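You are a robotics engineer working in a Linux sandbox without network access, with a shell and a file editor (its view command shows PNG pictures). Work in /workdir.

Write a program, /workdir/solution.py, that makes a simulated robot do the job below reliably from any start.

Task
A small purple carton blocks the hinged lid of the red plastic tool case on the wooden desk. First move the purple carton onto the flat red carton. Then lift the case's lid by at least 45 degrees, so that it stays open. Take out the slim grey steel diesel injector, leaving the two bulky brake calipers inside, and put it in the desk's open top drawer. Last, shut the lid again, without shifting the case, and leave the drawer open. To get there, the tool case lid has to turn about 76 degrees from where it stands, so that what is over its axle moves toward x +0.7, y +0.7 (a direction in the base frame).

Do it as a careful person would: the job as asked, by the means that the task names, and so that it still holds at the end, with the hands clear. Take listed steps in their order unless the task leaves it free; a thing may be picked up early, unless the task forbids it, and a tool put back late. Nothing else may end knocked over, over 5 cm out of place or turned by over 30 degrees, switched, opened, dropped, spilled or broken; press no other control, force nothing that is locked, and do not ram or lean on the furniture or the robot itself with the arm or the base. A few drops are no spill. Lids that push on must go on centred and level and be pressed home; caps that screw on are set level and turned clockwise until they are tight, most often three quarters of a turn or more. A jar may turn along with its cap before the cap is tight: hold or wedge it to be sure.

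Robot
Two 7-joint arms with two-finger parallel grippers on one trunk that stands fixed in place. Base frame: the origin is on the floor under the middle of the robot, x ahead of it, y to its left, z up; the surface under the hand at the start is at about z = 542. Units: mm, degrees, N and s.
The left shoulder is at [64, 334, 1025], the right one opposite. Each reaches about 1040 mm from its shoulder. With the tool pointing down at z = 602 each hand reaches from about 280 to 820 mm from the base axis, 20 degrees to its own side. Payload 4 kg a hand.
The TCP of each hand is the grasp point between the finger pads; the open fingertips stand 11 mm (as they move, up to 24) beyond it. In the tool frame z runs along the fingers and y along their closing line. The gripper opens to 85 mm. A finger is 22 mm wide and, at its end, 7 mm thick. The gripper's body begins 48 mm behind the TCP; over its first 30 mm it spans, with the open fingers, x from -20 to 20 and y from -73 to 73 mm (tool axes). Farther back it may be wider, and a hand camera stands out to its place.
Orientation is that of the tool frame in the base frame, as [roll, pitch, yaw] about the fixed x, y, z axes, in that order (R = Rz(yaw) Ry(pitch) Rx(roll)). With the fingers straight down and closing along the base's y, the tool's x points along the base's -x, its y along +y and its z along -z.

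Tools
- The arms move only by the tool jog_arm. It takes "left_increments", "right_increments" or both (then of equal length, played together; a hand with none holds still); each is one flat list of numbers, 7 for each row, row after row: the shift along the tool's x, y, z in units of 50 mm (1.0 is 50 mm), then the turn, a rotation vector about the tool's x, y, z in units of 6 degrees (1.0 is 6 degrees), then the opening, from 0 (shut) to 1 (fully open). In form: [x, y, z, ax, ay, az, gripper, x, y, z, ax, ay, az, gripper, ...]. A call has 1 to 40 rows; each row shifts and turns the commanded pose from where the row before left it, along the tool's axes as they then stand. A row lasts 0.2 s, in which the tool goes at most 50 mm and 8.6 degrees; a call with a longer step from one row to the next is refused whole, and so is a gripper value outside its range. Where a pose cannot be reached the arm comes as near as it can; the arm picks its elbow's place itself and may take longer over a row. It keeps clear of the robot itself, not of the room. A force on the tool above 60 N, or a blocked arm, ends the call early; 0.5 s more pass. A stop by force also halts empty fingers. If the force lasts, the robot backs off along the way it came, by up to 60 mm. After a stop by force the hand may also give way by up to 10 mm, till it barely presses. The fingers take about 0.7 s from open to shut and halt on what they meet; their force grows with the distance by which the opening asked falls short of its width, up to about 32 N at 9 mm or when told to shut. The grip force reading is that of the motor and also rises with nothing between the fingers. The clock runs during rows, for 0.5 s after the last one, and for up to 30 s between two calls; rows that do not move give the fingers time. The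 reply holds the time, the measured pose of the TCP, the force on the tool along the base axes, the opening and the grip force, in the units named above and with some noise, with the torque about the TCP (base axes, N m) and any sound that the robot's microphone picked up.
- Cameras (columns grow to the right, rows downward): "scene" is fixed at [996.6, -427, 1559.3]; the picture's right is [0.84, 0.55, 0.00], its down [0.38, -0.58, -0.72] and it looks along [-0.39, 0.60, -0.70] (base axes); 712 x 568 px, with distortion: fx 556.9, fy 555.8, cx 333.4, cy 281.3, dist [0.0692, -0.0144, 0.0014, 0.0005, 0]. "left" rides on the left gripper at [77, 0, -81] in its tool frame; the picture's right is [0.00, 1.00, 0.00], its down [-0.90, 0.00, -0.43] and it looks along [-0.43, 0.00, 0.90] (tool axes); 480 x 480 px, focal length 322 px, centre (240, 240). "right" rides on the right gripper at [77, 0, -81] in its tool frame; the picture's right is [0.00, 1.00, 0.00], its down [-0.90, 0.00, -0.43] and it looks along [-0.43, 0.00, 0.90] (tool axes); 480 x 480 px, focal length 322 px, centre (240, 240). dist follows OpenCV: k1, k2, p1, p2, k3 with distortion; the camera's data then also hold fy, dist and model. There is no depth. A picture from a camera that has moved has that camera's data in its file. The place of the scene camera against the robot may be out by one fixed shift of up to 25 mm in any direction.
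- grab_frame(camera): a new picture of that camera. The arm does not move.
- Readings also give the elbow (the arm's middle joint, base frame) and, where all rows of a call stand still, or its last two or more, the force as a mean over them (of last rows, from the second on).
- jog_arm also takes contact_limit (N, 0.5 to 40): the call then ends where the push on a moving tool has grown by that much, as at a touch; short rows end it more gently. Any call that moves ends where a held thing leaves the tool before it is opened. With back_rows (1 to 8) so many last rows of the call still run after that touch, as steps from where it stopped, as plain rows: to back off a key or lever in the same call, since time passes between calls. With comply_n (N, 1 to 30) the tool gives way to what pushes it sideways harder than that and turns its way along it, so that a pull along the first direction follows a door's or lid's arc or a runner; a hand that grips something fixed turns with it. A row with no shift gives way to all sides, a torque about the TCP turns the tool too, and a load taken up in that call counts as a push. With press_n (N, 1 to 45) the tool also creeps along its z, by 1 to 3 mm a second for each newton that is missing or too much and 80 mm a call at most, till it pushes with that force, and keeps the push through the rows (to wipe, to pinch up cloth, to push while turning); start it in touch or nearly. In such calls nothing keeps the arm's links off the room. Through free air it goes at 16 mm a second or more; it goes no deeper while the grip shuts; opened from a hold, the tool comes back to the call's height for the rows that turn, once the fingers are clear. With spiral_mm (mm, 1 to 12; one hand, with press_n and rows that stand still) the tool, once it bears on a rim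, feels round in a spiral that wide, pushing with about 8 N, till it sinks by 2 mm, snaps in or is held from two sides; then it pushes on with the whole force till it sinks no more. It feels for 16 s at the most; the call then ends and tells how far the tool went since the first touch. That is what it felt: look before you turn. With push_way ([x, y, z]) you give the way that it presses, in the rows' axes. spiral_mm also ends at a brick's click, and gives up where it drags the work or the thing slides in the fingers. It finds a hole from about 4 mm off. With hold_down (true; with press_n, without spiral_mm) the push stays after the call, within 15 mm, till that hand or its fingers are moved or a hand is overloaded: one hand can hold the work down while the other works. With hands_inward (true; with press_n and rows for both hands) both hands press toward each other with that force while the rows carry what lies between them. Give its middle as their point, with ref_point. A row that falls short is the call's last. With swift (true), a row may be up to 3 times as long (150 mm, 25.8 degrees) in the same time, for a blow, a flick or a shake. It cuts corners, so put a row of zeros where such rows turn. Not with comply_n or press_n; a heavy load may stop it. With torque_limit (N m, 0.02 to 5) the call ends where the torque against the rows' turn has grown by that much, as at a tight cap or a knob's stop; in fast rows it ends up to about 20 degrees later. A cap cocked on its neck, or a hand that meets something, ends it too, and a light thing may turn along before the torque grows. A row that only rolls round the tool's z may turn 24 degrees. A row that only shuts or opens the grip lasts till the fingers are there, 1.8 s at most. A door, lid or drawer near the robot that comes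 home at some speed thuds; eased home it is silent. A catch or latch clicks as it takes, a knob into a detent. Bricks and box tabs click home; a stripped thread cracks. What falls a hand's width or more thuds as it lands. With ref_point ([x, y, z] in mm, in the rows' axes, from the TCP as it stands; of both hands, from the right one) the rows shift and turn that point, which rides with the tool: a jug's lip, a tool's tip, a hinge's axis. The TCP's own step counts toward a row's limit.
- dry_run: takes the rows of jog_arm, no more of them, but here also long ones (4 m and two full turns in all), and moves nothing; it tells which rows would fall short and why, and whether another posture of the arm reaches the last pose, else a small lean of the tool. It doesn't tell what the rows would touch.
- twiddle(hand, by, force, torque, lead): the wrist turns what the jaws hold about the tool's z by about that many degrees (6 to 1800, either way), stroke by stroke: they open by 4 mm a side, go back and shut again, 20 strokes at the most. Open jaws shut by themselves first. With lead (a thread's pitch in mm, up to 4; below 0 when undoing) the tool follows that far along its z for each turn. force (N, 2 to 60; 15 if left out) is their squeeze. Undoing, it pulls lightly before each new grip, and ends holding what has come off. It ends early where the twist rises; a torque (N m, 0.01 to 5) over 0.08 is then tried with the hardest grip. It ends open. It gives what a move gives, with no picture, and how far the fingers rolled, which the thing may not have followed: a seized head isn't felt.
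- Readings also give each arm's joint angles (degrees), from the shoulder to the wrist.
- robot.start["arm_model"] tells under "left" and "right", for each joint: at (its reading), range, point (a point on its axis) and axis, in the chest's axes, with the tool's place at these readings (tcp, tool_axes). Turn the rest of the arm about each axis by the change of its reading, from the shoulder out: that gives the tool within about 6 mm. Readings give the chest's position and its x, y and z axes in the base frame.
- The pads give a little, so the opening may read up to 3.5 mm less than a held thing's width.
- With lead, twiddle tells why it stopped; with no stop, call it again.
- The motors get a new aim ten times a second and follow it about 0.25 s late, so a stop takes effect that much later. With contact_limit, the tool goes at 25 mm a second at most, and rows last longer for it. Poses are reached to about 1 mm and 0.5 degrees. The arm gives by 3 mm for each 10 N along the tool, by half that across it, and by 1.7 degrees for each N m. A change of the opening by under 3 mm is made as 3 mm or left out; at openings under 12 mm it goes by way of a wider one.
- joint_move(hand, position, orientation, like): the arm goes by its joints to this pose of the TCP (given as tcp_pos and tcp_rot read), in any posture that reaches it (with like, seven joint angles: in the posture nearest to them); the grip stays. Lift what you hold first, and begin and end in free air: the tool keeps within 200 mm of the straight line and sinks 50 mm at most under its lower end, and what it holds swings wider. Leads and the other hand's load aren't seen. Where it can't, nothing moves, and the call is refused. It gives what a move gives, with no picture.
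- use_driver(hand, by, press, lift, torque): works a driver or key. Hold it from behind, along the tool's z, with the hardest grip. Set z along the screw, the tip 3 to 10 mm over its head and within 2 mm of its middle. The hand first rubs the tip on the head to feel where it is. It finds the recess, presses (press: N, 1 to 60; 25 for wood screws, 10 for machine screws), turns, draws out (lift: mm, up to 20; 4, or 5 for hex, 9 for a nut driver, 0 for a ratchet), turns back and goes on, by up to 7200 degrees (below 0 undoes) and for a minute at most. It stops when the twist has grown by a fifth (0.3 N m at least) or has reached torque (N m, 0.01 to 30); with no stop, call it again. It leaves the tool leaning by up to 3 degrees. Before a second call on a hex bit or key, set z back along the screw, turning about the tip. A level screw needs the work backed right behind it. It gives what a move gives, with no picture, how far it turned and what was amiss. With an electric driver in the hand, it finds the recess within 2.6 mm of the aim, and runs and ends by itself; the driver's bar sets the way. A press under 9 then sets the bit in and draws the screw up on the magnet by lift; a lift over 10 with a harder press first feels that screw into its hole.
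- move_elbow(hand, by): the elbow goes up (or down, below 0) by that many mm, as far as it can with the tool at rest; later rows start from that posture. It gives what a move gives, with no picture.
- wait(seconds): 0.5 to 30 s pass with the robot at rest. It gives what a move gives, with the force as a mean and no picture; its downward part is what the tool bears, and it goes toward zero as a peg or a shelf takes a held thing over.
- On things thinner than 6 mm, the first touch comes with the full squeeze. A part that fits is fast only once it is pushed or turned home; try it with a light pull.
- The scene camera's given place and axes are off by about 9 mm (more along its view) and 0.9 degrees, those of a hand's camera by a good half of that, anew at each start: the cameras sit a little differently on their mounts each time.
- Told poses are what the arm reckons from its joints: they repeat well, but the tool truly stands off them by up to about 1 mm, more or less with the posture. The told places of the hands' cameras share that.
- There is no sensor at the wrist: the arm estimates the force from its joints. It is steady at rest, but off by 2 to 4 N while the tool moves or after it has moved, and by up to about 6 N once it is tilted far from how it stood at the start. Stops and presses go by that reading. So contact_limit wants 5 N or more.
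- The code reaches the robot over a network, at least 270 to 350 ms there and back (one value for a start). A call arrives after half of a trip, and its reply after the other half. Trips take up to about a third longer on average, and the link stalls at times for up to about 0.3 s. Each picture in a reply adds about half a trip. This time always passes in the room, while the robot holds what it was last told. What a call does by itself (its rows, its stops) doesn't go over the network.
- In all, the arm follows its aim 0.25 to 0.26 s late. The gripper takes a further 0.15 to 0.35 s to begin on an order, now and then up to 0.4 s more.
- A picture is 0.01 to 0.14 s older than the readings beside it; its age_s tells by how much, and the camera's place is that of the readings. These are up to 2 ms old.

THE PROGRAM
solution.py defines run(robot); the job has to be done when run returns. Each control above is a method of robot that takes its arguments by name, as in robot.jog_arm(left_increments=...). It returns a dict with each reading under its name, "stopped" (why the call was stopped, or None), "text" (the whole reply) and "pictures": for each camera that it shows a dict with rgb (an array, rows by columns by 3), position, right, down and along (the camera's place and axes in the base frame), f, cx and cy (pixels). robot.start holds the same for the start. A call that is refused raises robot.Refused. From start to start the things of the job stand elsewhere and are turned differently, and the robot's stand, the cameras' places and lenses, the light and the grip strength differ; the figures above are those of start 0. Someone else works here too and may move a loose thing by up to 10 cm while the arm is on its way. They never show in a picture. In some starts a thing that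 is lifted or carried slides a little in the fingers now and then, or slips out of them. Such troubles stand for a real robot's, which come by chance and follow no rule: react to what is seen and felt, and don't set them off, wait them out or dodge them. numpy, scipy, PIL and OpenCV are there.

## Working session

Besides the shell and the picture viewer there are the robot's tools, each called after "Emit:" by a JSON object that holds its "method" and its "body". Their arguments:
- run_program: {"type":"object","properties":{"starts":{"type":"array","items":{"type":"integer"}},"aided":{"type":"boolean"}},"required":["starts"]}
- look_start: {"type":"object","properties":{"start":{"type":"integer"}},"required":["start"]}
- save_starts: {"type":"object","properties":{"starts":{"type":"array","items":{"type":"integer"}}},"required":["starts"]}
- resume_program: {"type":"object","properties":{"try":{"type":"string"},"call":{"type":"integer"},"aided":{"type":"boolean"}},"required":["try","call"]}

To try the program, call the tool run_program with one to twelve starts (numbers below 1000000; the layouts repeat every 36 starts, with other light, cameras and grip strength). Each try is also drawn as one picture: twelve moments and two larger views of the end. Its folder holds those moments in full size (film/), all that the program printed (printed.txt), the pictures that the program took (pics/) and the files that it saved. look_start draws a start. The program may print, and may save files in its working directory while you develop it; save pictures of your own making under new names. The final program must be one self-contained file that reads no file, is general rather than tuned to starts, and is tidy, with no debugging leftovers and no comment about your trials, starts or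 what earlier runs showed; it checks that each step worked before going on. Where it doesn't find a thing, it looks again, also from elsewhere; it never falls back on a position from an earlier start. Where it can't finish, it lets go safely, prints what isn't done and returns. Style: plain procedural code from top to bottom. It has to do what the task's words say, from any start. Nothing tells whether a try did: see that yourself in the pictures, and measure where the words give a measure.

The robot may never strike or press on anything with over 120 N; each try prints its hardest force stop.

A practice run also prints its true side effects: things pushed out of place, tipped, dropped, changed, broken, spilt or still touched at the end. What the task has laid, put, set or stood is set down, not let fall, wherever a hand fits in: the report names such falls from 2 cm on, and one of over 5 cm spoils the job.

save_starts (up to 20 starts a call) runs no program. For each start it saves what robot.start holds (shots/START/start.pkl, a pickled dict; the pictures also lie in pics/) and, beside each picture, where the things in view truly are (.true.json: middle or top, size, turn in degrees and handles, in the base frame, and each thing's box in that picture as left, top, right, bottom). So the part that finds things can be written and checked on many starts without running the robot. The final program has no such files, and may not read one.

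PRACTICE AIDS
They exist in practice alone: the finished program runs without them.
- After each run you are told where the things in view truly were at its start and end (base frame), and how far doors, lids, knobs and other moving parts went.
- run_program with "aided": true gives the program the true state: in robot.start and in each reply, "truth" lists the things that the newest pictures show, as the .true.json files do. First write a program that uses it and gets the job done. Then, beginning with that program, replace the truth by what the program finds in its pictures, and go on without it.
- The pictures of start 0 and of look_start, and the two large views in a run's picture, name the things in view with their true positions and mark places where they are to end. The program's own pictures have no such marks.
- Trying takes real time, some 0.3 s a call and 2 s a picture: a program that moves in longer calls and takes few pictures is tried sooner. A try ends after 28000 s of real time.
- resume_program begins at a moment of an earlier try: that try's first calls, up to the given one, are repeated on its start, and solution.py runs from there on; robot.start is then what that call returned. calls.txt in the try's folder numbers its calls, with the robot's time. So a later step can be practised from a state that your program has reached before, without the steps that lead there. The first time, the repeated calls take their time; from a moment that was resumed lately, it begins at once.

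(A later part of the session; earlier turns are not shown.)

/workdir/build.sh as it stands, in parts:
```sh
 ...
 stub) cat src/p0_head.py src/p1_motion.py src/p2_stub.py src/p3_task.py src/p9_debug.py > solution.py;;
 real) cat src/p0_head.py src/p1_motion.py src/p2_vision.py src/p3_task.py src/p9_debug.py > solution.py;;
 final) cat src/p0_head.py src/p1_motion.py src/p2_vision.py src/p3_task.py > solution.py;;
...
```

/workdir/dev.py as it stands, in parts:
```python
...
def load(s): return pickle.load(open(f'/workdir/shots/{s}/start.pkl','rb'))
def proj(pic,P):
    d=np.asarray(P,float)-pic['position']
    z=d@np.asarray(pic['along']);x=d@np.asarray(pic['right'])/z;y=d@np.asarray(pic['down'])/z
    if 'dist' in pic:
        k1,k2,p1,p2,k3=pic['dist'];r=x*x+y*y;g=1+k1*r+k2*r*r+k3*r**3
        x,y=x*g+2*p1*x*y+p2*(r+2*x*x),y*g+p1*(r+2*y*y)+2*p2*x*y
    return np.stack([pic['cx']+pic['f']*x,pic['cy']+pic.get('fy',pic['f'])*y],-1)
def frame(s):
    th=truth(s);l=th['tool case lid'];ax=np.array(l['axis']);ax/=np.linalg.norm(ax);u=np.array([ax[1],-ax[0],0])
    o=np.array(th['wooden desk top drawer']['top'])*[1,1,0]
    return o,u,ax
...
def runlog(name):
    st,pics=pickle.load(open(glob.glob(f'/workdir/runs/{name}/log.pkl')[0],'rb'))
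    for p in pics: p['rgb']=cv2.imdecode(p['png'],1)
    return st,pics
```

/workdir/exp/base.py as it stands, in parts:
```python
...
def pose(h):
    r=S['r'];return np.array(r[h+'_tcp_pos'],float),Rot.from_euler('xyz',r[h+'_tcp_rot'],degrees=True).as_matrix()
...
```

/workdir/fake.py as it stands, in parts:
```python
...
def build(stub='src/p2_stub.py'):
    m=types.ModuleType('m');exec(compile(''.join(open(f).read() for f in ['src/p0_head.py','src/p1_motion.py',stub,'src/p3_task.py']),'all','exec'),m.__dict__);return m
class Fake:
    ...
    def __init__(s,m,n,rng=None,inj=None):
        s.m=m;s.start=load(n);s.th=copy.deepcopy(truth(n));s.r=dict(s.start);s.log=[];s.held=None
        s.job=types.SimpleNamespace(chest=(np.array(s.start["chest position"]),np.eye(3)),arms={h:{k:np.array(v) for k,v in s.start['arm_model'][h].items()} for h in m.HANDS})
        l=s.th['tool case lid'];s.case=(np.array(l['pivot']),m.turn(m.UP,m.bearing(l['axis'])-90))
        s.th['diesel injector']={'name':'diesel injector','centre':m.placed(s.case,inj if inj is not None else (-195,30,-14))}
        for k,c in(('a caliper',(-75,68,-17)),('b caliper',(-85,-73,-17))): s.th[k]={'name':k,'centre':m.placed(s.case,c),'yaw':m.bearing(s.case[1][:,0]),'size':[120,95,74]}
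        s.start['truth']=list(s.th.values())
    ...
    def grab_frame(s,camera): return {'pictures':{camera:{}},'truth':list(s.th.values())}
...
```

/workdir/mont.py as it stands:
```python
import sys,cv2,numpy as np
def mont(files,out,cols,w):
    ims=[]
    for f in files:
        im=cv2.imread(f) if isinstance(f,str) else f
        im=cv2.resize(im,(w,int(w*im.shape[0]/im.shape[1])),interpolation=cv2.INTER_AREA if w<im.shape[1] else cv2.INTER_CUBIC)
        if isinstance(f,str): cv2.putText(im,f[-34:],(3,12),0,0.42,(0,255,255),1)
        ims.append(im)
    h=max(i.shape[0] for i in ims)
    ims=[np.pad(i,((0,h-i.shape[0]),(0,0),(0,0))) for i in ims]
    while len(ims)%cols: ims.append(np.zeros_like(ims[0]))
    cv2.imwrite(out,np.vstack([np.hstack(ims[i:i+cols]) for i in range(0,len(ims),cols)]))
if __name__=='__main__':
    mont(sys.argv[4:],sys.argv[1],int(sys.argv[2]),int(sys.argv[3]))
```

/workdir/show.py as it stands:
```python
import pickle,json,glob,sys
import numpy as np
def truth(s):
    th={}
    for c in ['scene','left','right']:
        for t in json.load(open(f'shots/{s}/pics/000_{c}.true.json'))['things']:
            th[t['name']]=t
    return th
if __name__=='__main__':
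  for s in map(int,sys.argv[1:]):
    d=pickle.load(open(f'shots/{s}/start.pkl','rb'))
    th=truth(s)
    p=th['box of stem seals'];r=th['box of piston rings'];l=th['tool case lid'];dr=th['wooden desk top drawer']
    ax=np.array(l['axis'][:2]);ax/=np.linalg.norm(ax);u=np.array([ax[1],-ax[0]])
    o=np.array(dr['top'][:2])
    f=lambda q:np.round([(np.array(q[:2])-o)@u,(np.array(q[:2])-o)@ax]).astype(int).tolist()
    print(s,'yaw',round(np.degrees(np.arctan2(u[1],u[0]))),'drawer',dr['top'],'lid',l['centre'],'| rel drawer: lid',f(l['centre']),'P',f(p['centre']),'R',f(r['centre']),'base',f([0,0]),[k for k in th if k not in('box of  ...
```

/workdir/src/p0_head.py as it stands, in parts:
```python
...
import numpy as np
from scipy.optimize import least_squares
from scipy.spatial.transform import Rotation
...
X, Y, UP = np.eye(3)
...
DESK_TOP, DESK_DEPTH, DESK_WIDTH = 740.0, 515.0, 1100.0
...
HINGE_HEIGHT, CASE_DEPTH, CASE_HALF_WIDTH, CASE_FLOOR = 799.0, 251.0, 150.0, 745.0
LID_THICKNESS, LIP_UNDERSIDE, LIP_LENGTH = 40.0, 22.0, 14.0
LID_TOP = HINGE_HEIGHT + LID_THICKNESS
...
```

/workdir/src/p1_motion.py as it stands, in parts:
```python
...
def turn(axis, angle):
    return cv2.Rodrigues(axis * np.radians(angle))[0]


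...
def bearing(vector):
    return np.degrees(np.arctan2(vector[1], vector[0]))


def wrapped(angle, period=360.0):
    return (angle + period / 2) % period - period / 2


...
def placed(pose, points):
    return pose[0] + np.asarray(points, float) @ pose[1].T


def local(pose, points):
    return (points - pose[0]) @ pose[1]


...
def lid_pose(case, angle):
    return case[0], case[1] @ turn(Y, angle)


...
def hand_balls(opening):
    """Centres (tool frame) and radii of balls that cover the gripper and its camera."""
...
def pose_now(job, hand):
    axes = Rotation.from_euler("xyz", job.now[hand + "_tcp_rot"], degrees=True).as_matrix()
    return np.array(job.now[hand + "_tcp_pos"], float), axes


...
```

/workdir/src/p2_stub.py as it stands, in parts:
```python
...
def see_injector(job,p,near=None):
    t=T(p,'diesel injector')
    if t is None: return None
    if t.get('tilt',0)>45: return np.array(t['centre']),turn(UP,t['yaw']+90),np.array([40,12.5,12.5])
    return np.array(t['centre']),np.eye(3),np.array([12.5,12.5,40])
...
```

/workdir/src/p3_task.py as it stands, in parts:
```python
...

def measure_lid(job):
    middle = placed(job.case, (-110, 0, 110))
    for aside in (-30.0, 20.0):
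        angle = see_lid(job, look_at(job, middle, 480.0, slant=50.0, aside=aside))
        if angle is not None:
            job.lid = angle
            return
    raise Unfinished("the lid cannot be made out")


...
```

View /tmp/m.png

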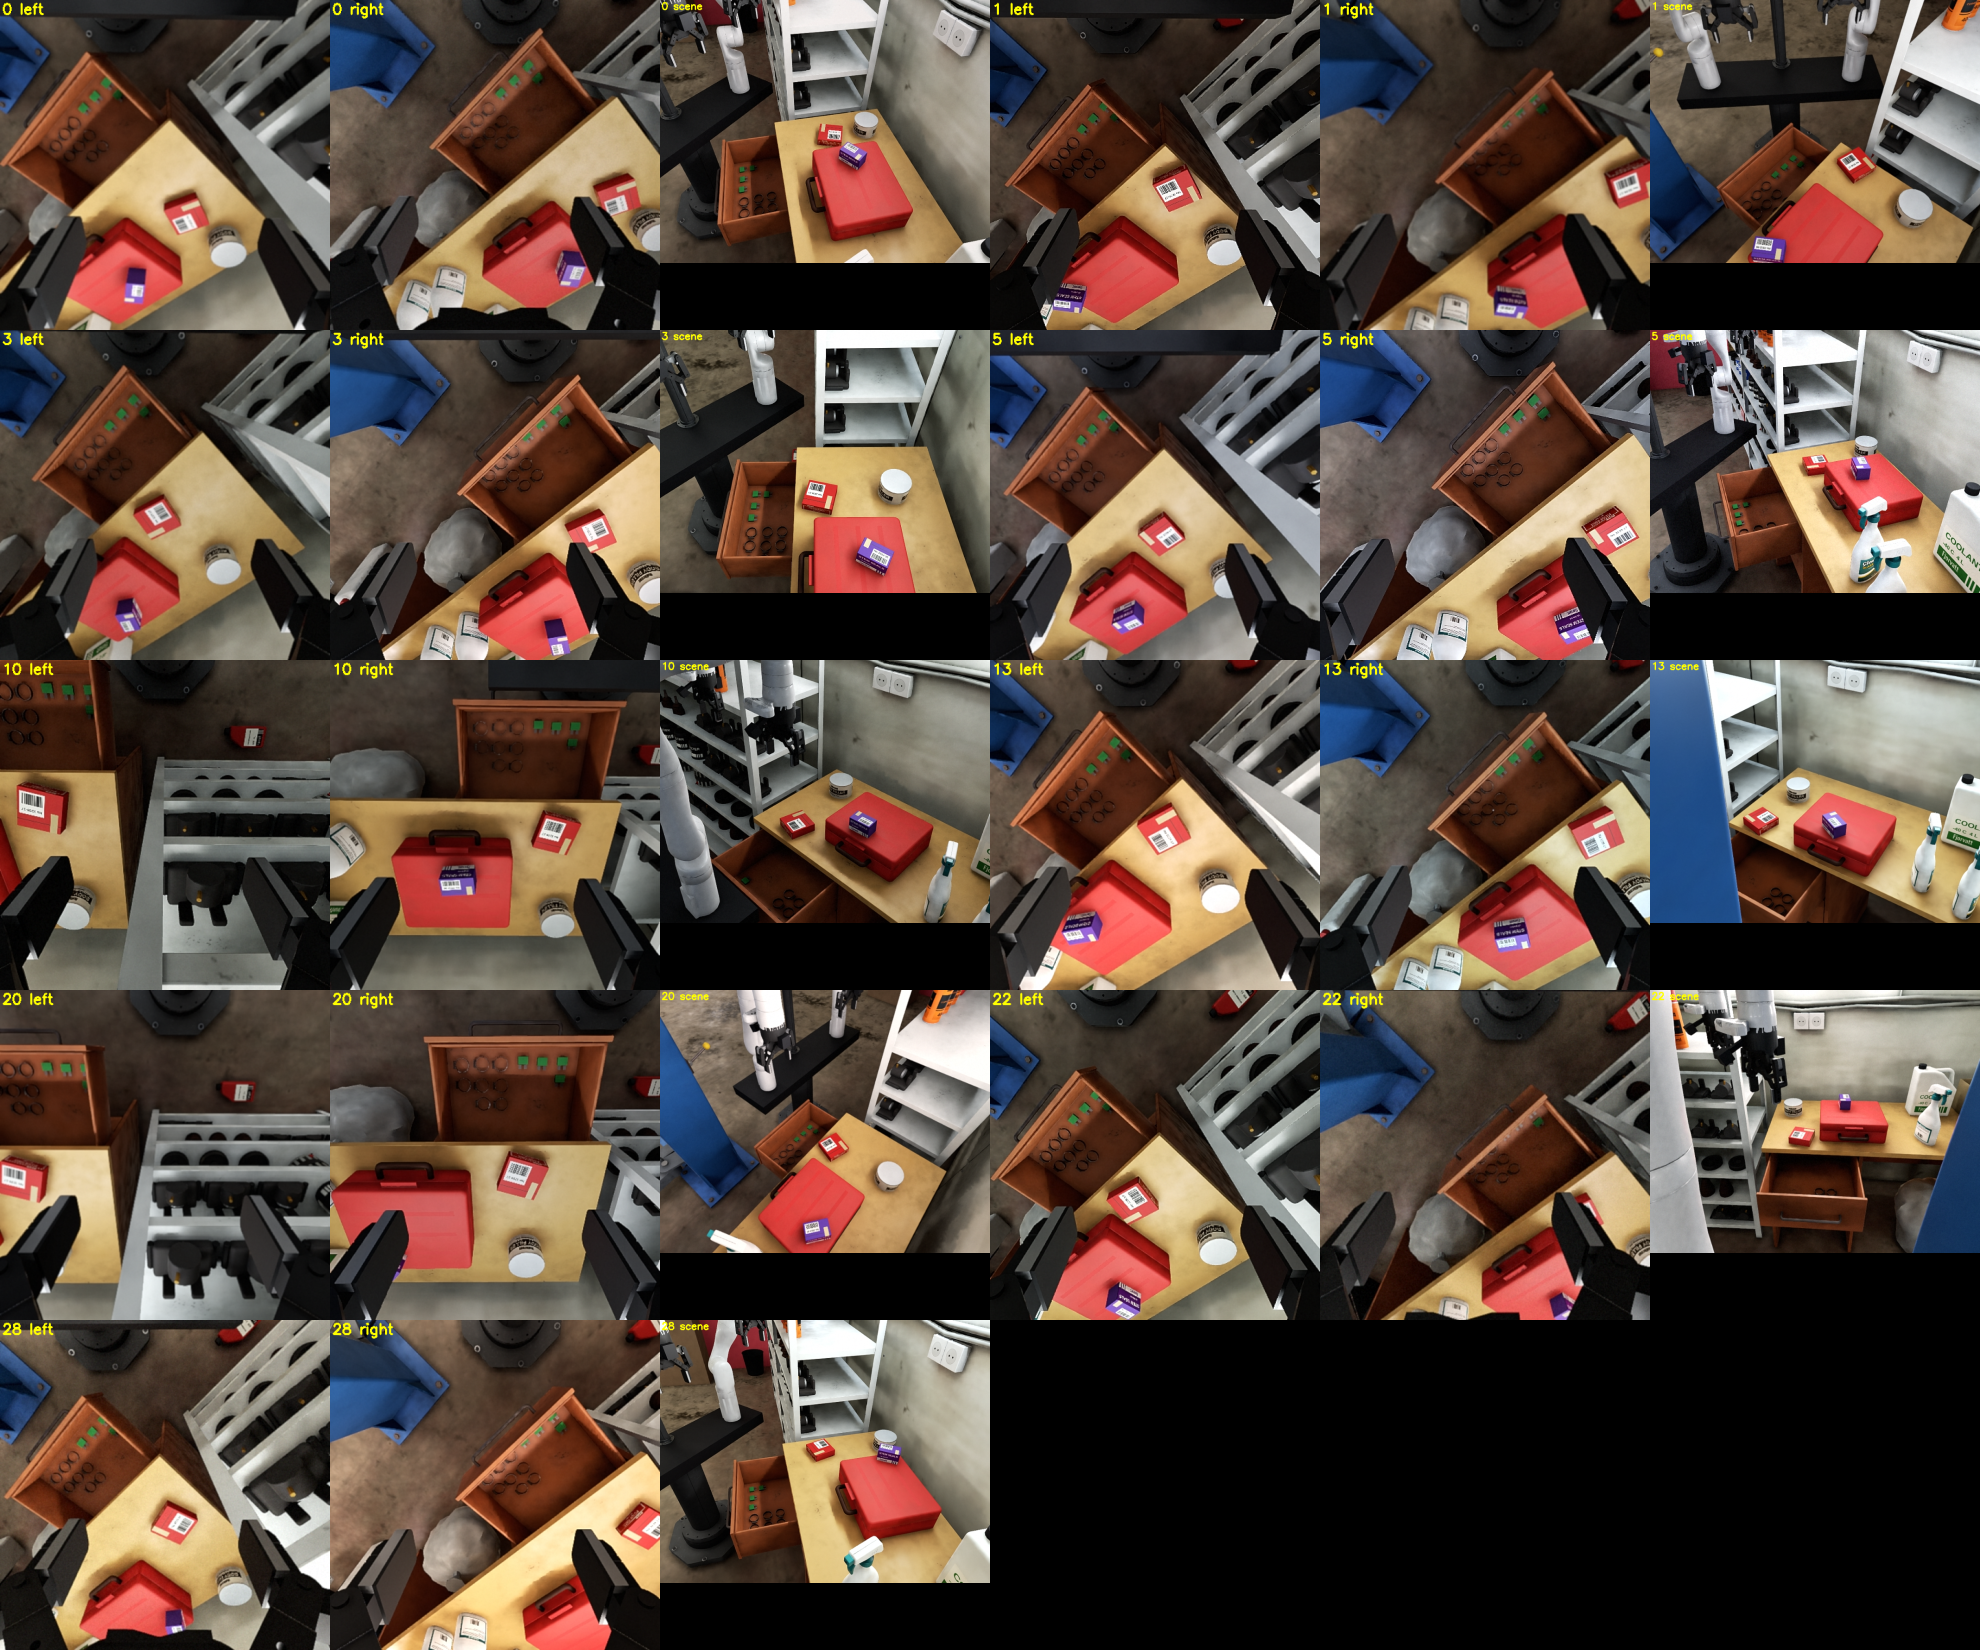

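```bash
cd /workdir && export OMP_NUM_THREADS=1 && cat > /tmp/a.py <<'E'
from dev import *
import os,re
ims=[]
for d in sorted(glob.glob('runs/012_*')+glob.glob('runs/010_*')):
    st,pics=runlog(d[5:])
    for p in pics:
        t=[t for t in p['truth'] if t['name']=='diesel injector']
        if t and (t[0]['centre'][2]<700 or t[0].get('tilt',0)>20 or ('measure_lid' in p['tag'] and len(ims)<8)):
            c=proj(p,t[0]['centre']);z=(t[0]['centre']-p['position'])@p['along'];r=70*322/z
            M=np.array([[100/r,0,100-c[0]*100/r],[0,100/r,100-c[1]*100/r]])
            im=cv2.warpAffine(p['rgb'][...,::-1].copy(),M,(200,200),flags=cv2.INTER_CUBIC);im=np.clip(im*1.6,0,255).astype(np.uint8)
            cv2.putText(im,'%s %d'%(d[-2:],p['n']),(3,12),0,.45,(0,255,255));ims.append(im)
mont(ims,'/tmp/m.png',7,260)
E
python3 /tmp/a.py 2>&1 || PYTHONPATH=. python3 /tmp/a.py
```

```text
(no output)
```

View /tmp/m.png

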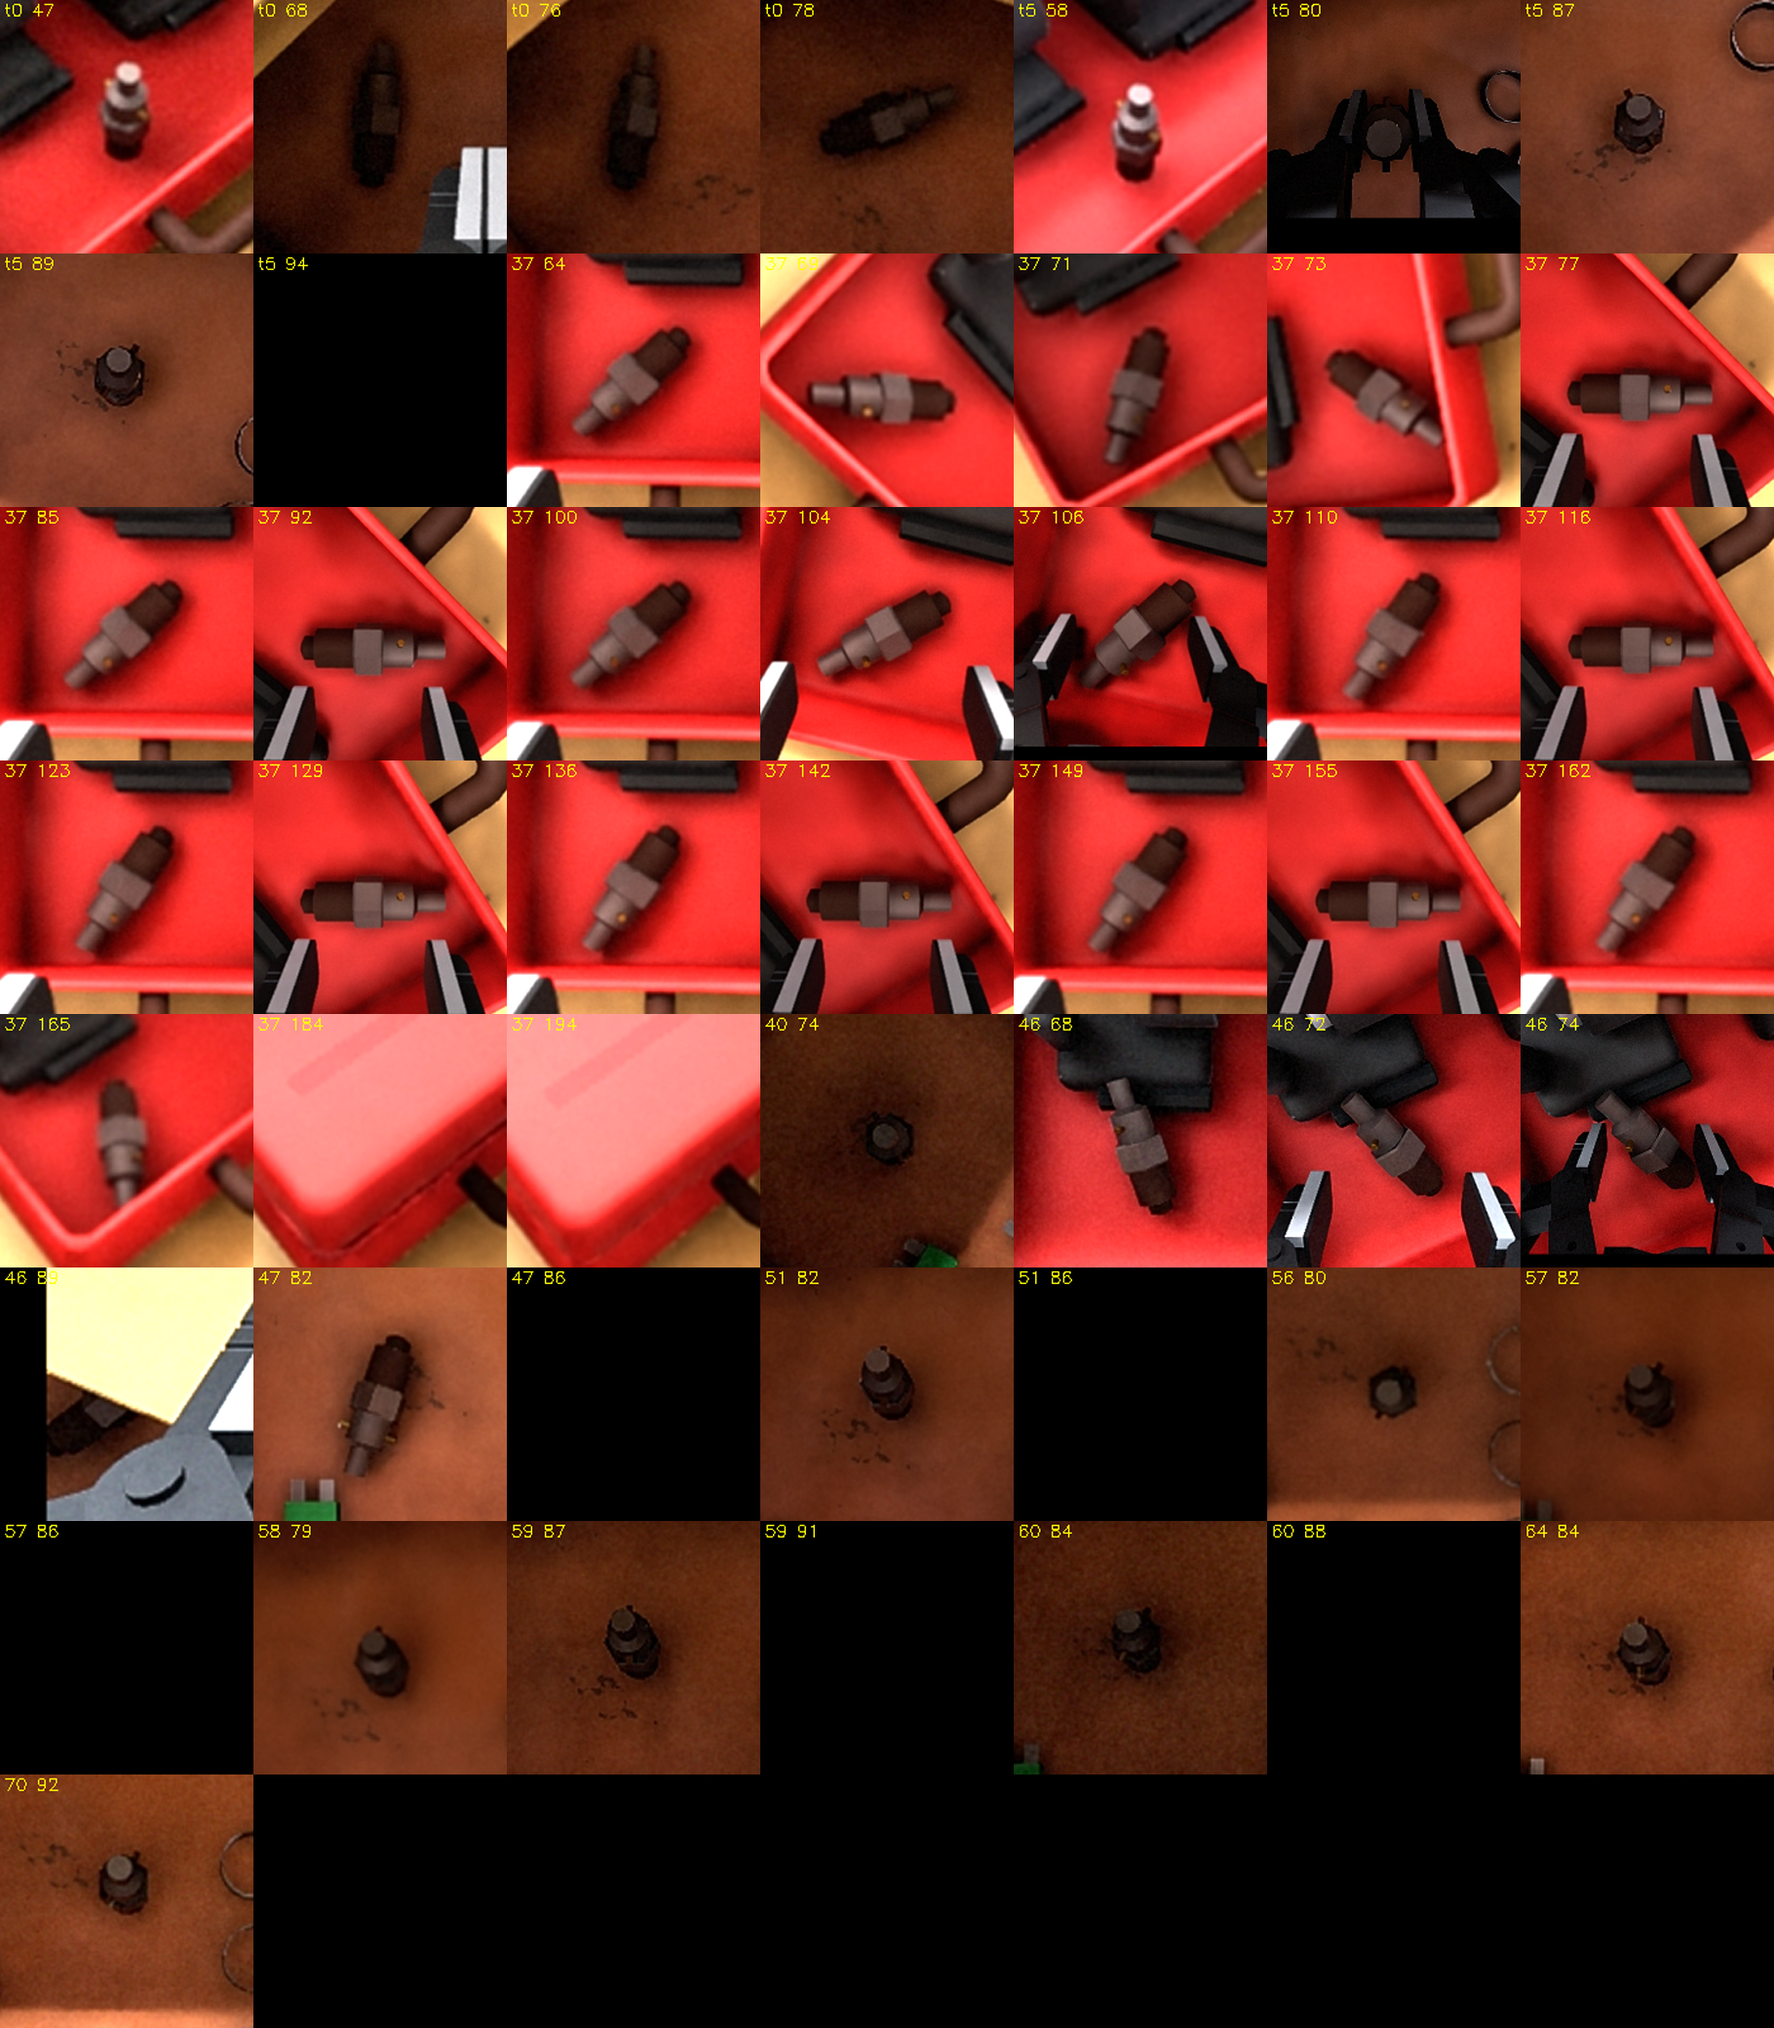

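```bash
cd /workdir && sed -i 's/^from scipy.optimize import least_squares/from scipy.ndimage import map_coordinates\nfrom scipy.optimize import minimize/' src/p0_head.py && cat > src/p2_vision.py <<'E'
# ---------------------------------------------------------------- pictures

def mounted(pose, mount):
    """A camera's told pose, corrected by a shift and a turn in its own axes."""
    return placed(pose, mount[:3]), pose[1] @ turn(mount[3:], 1.0)


def project(view, points, pose=None):
    """The pixels of those points that lie in front of the camera."""
    ahead = local(pose or view.pose, points)
    ahead = ahead[ahead[:, 2] > 20.0]
    return view.centre + view.focal * ahead[:, :2] / ahead[:, 2:]


def on_level(view, mask, height):
    """Where the rays through a mask's pixels come down to a height."""
    rays = view.rays[mask] @ view.pose[1].T
    rays = rays[rays[:, 2] < -0.1]
    return view.pose[0] + rays * (height - view.pose[0][2]) / rays[:, 2:]


def disc(radius):
    return cv2.getStructuringElement(cv2.MORPH_ELLIPSE, (2 * int(radius) + 1,) * 2)


def grown(mask, radius):
    return cv2.dilate(mask.astype(np.uint8), disc(radius)) > 0


def blobs(mask, least):
    """The connected parts of a mask with at least so many pixels, the largest first."""
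    solid = cv2.morphologyEx(mask.astype(np.uint8), cv2.MORPH_OPEN, disc(1))
    _, labels, stats, _ = cv2.connectedComponentsWithStats(solid)
    areas = stats[1:, cv2.CC_STAT_AREA]
    return [labels == 1 + index for index in np.argsort(-areas) if areas[index] >= least]


def filled(view, pixels):
    mask = np.zeros(view.rays.shape[:2], np.uint8)
    if len(pixels):
        cv2.fillConvexPoly(mask, cv2.convexHull(np.round(pixels).astype(np.int32)), 1)
    return mask > 0


def silhouette(view, points):
    return filled(view, project(view, points))


def make_view(job, hand, shot):
    """A hand camera's picture, sorted into masks by colour; `hidden` is what the fingers cover."""
    rgb = cv2.GaussianBlur(shot["rgb"].astype(np.float32), (0, 0), 0.7)
    hue, saturation, value = cv2.split(cv2.cvtColor(rgb, cv2.COLOR_RGB2HSV))
    hue = wrapped(hue)
    told = np.array(shot["position"], float), np.column_stack([shot["right"], shot["down"], shot["along"]])
    view = SimpleNamespace(rgb=rgb, told=told, pose=mounted(told, job.mounts.get(hand, np.zeros(6))),
                           focal=shot["f"], centre=np.array([shot["cx"], shot["cy"]]) - 0.5)
    rays = np.dstack([*(np.indices(hue.shape)[::-1] - view.centre[:, None, None]), np.full(hue.shape, view.focal)])
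    view.rays = rays / np.linalg.norm(rays, axis=2, keepdims=True)

    view.hidden = np.zeros(hue.shape, bool)
    centres, radii = hand_balls(round(job.now[hand + "_opening"]))
    for centre, radius in zip(local(view.pose, placed(pose_now(job, hand), centres)), radii):
        if centre[2] > radius:
            margin = 2.0 if hand in job.mounts else 6.0
            view.hidden |= centre @ centre - (view.rays @ centre) ** 2 < (radius + margin) ** 2

    view.red = (hue > -25) & (hue < 11) & (saturation > 0.4) & (value > 25)
    view.brown = (hue >= 11) & (hue < 26) & (saturation > 0.5) & (value > 15)
    view.wood = (hue >= 26) & (hue < 65) & (saturation > 0.25) & (value > 0.5 * np.percentile(value, 95))
    view.pale = (saturation < 0.4) & ~view.wood
    view.glare = value > 240
    view.purple = np.any([np.zeros_like(view.red)] + blobs((hue > -118) & (hue < -65) & (saturation > 0.35) & (value > 25), 60), 0)
    view.carton = filled(view, np.argwhere(view.purple & ~view.hidden)[:, ::-1])
    return view


def picture(job, hand):
    return make_view(job, hand, job.robot.grab_frame(camera=hand)["pictures"][hand])


# ---------------------------------------------------------------- fitting outlines

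def clue(view, inside, outside, unknown=False):
    """+1 where a pixel shows the thing, -1 where it shows something behind it, else 0."""
    return (inside.astype(np.float32) - outside) * ~(view.hidden | unknown)


def enclosed(sums, pixels):
    """The sum of a clue within the convex outline of the pixels, from its running sums along the rows."""
    if len(pixels) < 3:
        return 0.0
    hull = pixels[cv2.convexHull(pixels.astype(np.float32), returnPoints=False)[:, 0]]
    top = hull[:, 1].argmin()
    hull = np.vstack([hull[top:], hull[:top + 1]])
    bottom = hull[:, 1].argmax()
    levels = np.clip(hull[:, 1], 0, len(sums) - 1)
    levels = np.sort(np.r_[levels, np.ceil(levels[0]):levels[bottom]])
    rows = (levels[1:] + levels[:-1]) / 2
    right, left = (map_coordinates(sums, [rows, np.interp(rows, side[:, 1], side[:, 0]) - 0.5], order=1, mode="nearest")
                   for side in (hull[:bottom + 1], hull[bottom:][::-1]))
    return np.diff(levels) @ (right - left)


def fit(clues, outlines, guesses, doubt=lambda numbers: 0.0, tries=3):
    """The numbers whose outlines, one for each clue, enclose the most: first by area, then by the edges alone."""
    def loss(numbers, sums):
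        return (doubt(numbers) - sum(map(enclosed, sums, outlines(numbers)))) / 100

    for maps in (clues, [one * (grown(one > 0, 5) & grown(one < 0, 5)) for one in clues]):
        sums = [cv2.GaussianBlur(one, (0, 0), 1.0).cumsum(1, dtype=float) for one in maps]
        guesses = sorted(guesses, key=lambda guess: loss(np.array(guess, float), sums))[:tries]
        results = [minimize(loss, guess, (sums,), "L-BFGS-B", options={"eps": 0.01, "ftol": 1e-6}) for guess in guesses]
        guesses = [min(results, key=lambda result: result.fun).x]
    return guesses[0]


def agreement(view, hints, points):
    """From 0 to 1: how well a shape's silhouette matches a clue, within it and just around it."""
    mask = silhouette(view, points)
    around = grown(mask, 2 + min(np.sqrt(mask.sum()) / 6, 15)) & ~mask
    hits, misses = (hints[mask] > 0).sum(), (hints[mask] < 0).sum() + (hints[around] > 0).sum()
    return hits / max(hits + misses, mask.sum() / 6, 1)


def corners(box, count=2):
    """A box's corners, or a lattice of more points through it."""
    return placed(box, box[2] * (np.indices((count,) * 3).reshape(3, -1).T * 2 / (count - 1) - 1))


def level_pose(numbers, height):
    return np.array([numbers[0], numbers[1], height]), turn(UP, numbers[2])


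@cache
def shell_points(rim, bottom):
    """Points on one half of the case, with its rounded corners and edges."""
    points = []
    for quarter, sweep, bend in product(range(4), range(0, 91, 18), (None, 0, 30, 60, 90)):
        outward = turn(UP, 90 * quarter + sweep)[:, 0]
        middle = np.sign(turn(UP, 90 * quarter + 45)[:, 0]) * (CASE_DEPTH / 2 - CASE_CORNER, CASE_HALF_WIDTH - CASE_CORNER, 0)
        inset, drop = (0, abs(bottom - rim)) if bend is None else CASE_FILLET * (1 - turn(UP, bend)[:2, 0])
        points.append(middle + (CASE_CORNER - inset) * outward + (-CASE_DEPTH / 2, 0, bottom - drop * np.sign(bottom - rim)))
    return np.array(points)


def base_points(case):
    return placed(case, shell_points(0.0, DESK_TOP - HINGE_HEIGHT))


def lid_points(case, angle):
    return placed(lid_pose(case, angle), shell_points(0.0, LID_THICKNESS))


def case_points(case):
    return np.vstack([base_points(case), lid_points(case, 0.0)])


E
cat >> src/p0_head.py <<'E'
E
python3 - <<'E'
s=open('/workdir/src/p0_head.py').read()
s=s.replace("LID_THICKNESS, LIP_UNDERSIDE","CASE_CORNER, CASE_FILLET = 20.0, 8.0\nLID_THICKNESS, LIP_UNDERSIDE",1)
open('/workdir/src/p0_head.py','w').write(s)
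E
cat > vis.py <<'E'
"""Offline access to the vision code."""
import types,glob,numpy as np,cv2,time,sys
from dev import *
import fake
m=fake.build('src/p2_vision.py')
def newjob(st):
    return types.SimpleNamespace(now=st,mounts={},desk=None,drawer_out=None,case=None,lid=0.,purple=None,red=None,calipers=[],opening=dict.fromkeys(m.HANDS,85.))
def view(job,p):
    job.now=p['now'];return m.make_view(job,p['hand'],p)
def T(p,n): return next((x for x in p['truth'] if x['name']==n and (n!='wooden desk top drawer' or 'top' in x)),None)
def truecase(p):
    l=T(p,'tool case lid');return np.array(l['pivot']),m.turn(m.UP,m.bearing(l['axis'])-90)
def truedesk(p):
    A=truecase(p)[1];return np.array(T(p,'wooden desk top drawer')['top'])*[1,1,0]+A@[18,235,0],A
def classes(v):
    im=np.zeros((480,480,3),np.uint8)
    for k,c in(('pale',(90,90,90)),('glare',(255,255,255)),('red',(0,0,255)),('brown',(0,80,160)),('wood',(80,220,240)),('carton',(255,160,200)),('purple',(255,0,128))): im[getattr(v,k)]=c
    im[v.hidden]=(0,100,0);return im
def bgr(v,gain=1): return np.clip(v.rgb[...,::-1]*gain,0,255).astype(np.uint8).copy()
def outline(im,v,pts,col=(0,255,0),sc=1):
    px=m.project(v,pts)
    if len(px)>2: cv2.polylines(im,[cv2.convexHull(np.round(((px+.5)*sc-.5)*16).astype(np.int32))],True,col,1,cv2.LINE_AA,4)
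def label(im,t): cv2.putText(im,str(t),(3,16),0,.55,(0,255,255),2);return im
RUNS=[d[5:] for d in sorted(glob.glob('runs/010_*')+glob.glob('runs/012_*'))]
E
cat > /tmp/a.py <<'E'
from vis import *
ims=[]
for s in range(0,36,2):
    st=load(s);job=newjob(st)
    for h in m.HANDS:
        v=m.make_view(job,h,st['pictures'][h]);ims+=[label(bgr(v),s),classes(v)]
mont(ims,'/tmp/m.png',12,168)
E
export OMP_NUM_THREADS=1 PYTHONPATH=/workdir; time python3 /tmp/a.py
```

```text
Traceback (most recent call last):
  File "/tmp/a.py", line 1, in <module>
    from vis import *
  File "/workdir/vis.py", line 2, in <module>
    import types,glob,numpy as np,cv2,time,sys
ModuleNotFoundError: No module named 'cv2'

real	0m0.110s
user	0m0.088s
sys	0m0.016s
```

View /tmp/m.png

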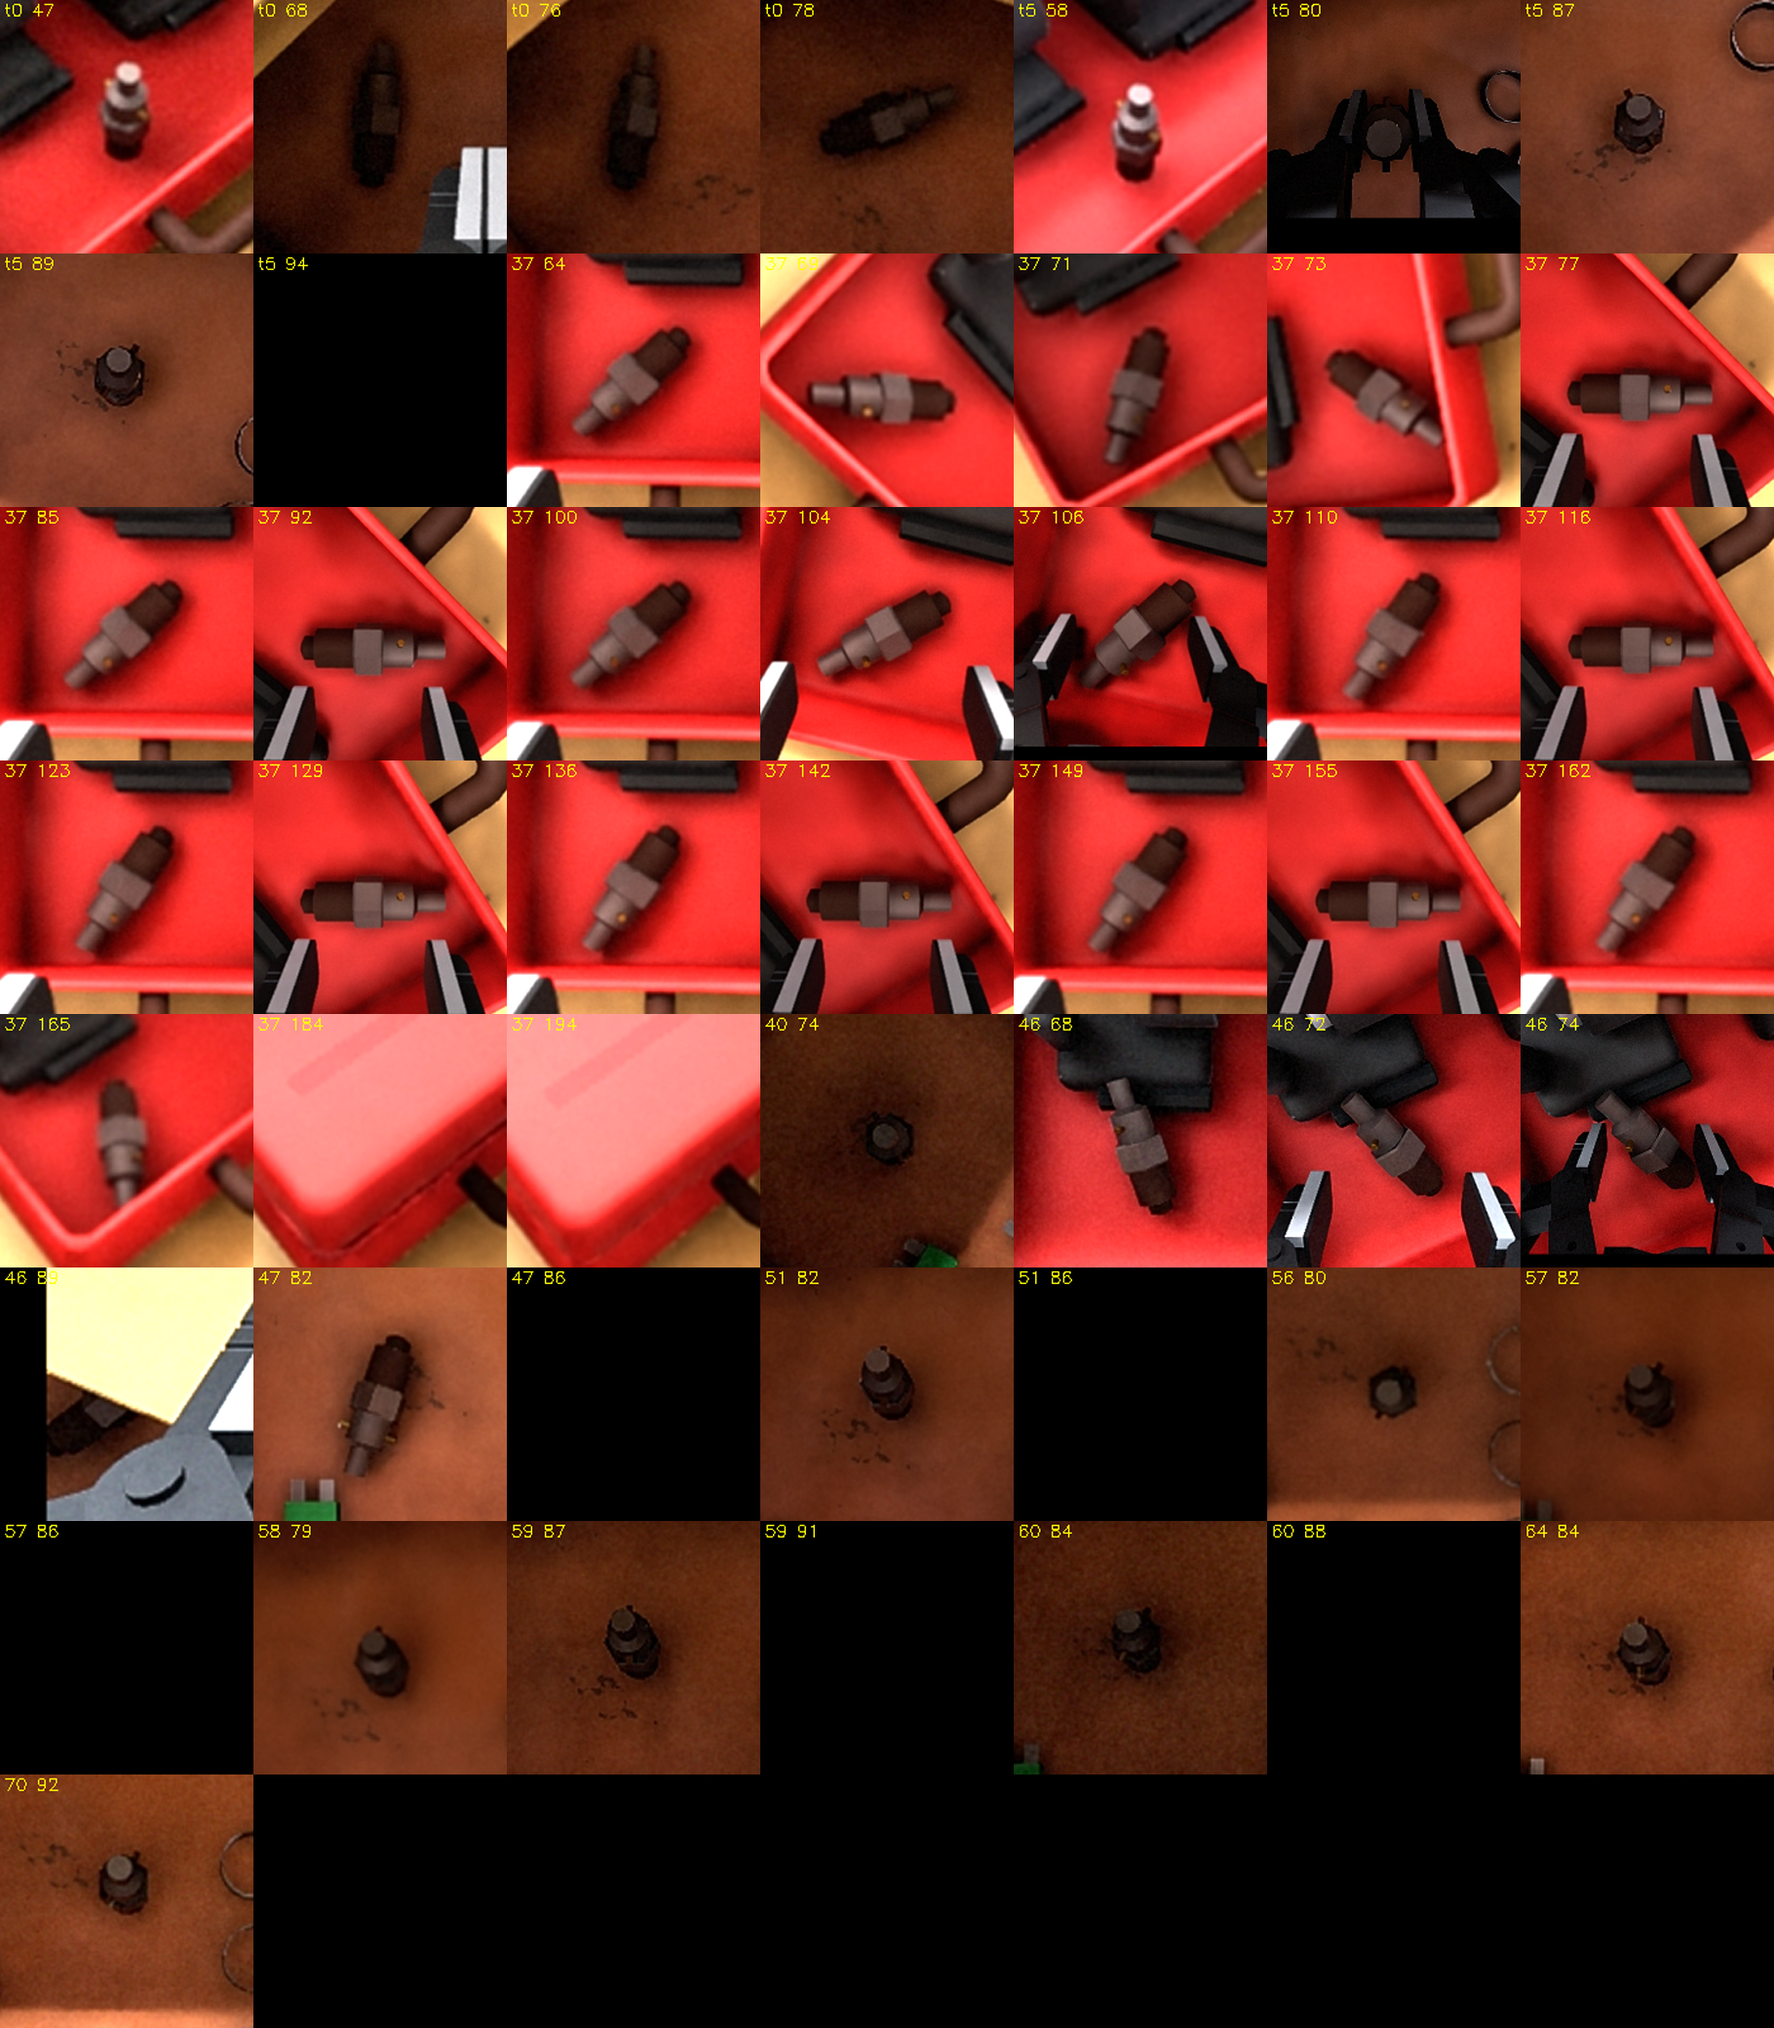

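```bash
cd /workdir && echo $PYTHONPATH; export OMP_NUM_THREADS=1; time python3 /tmp/a.py
```

```text
real	0m1.938s
user	0m1.763s
sys	0m0.156s
```

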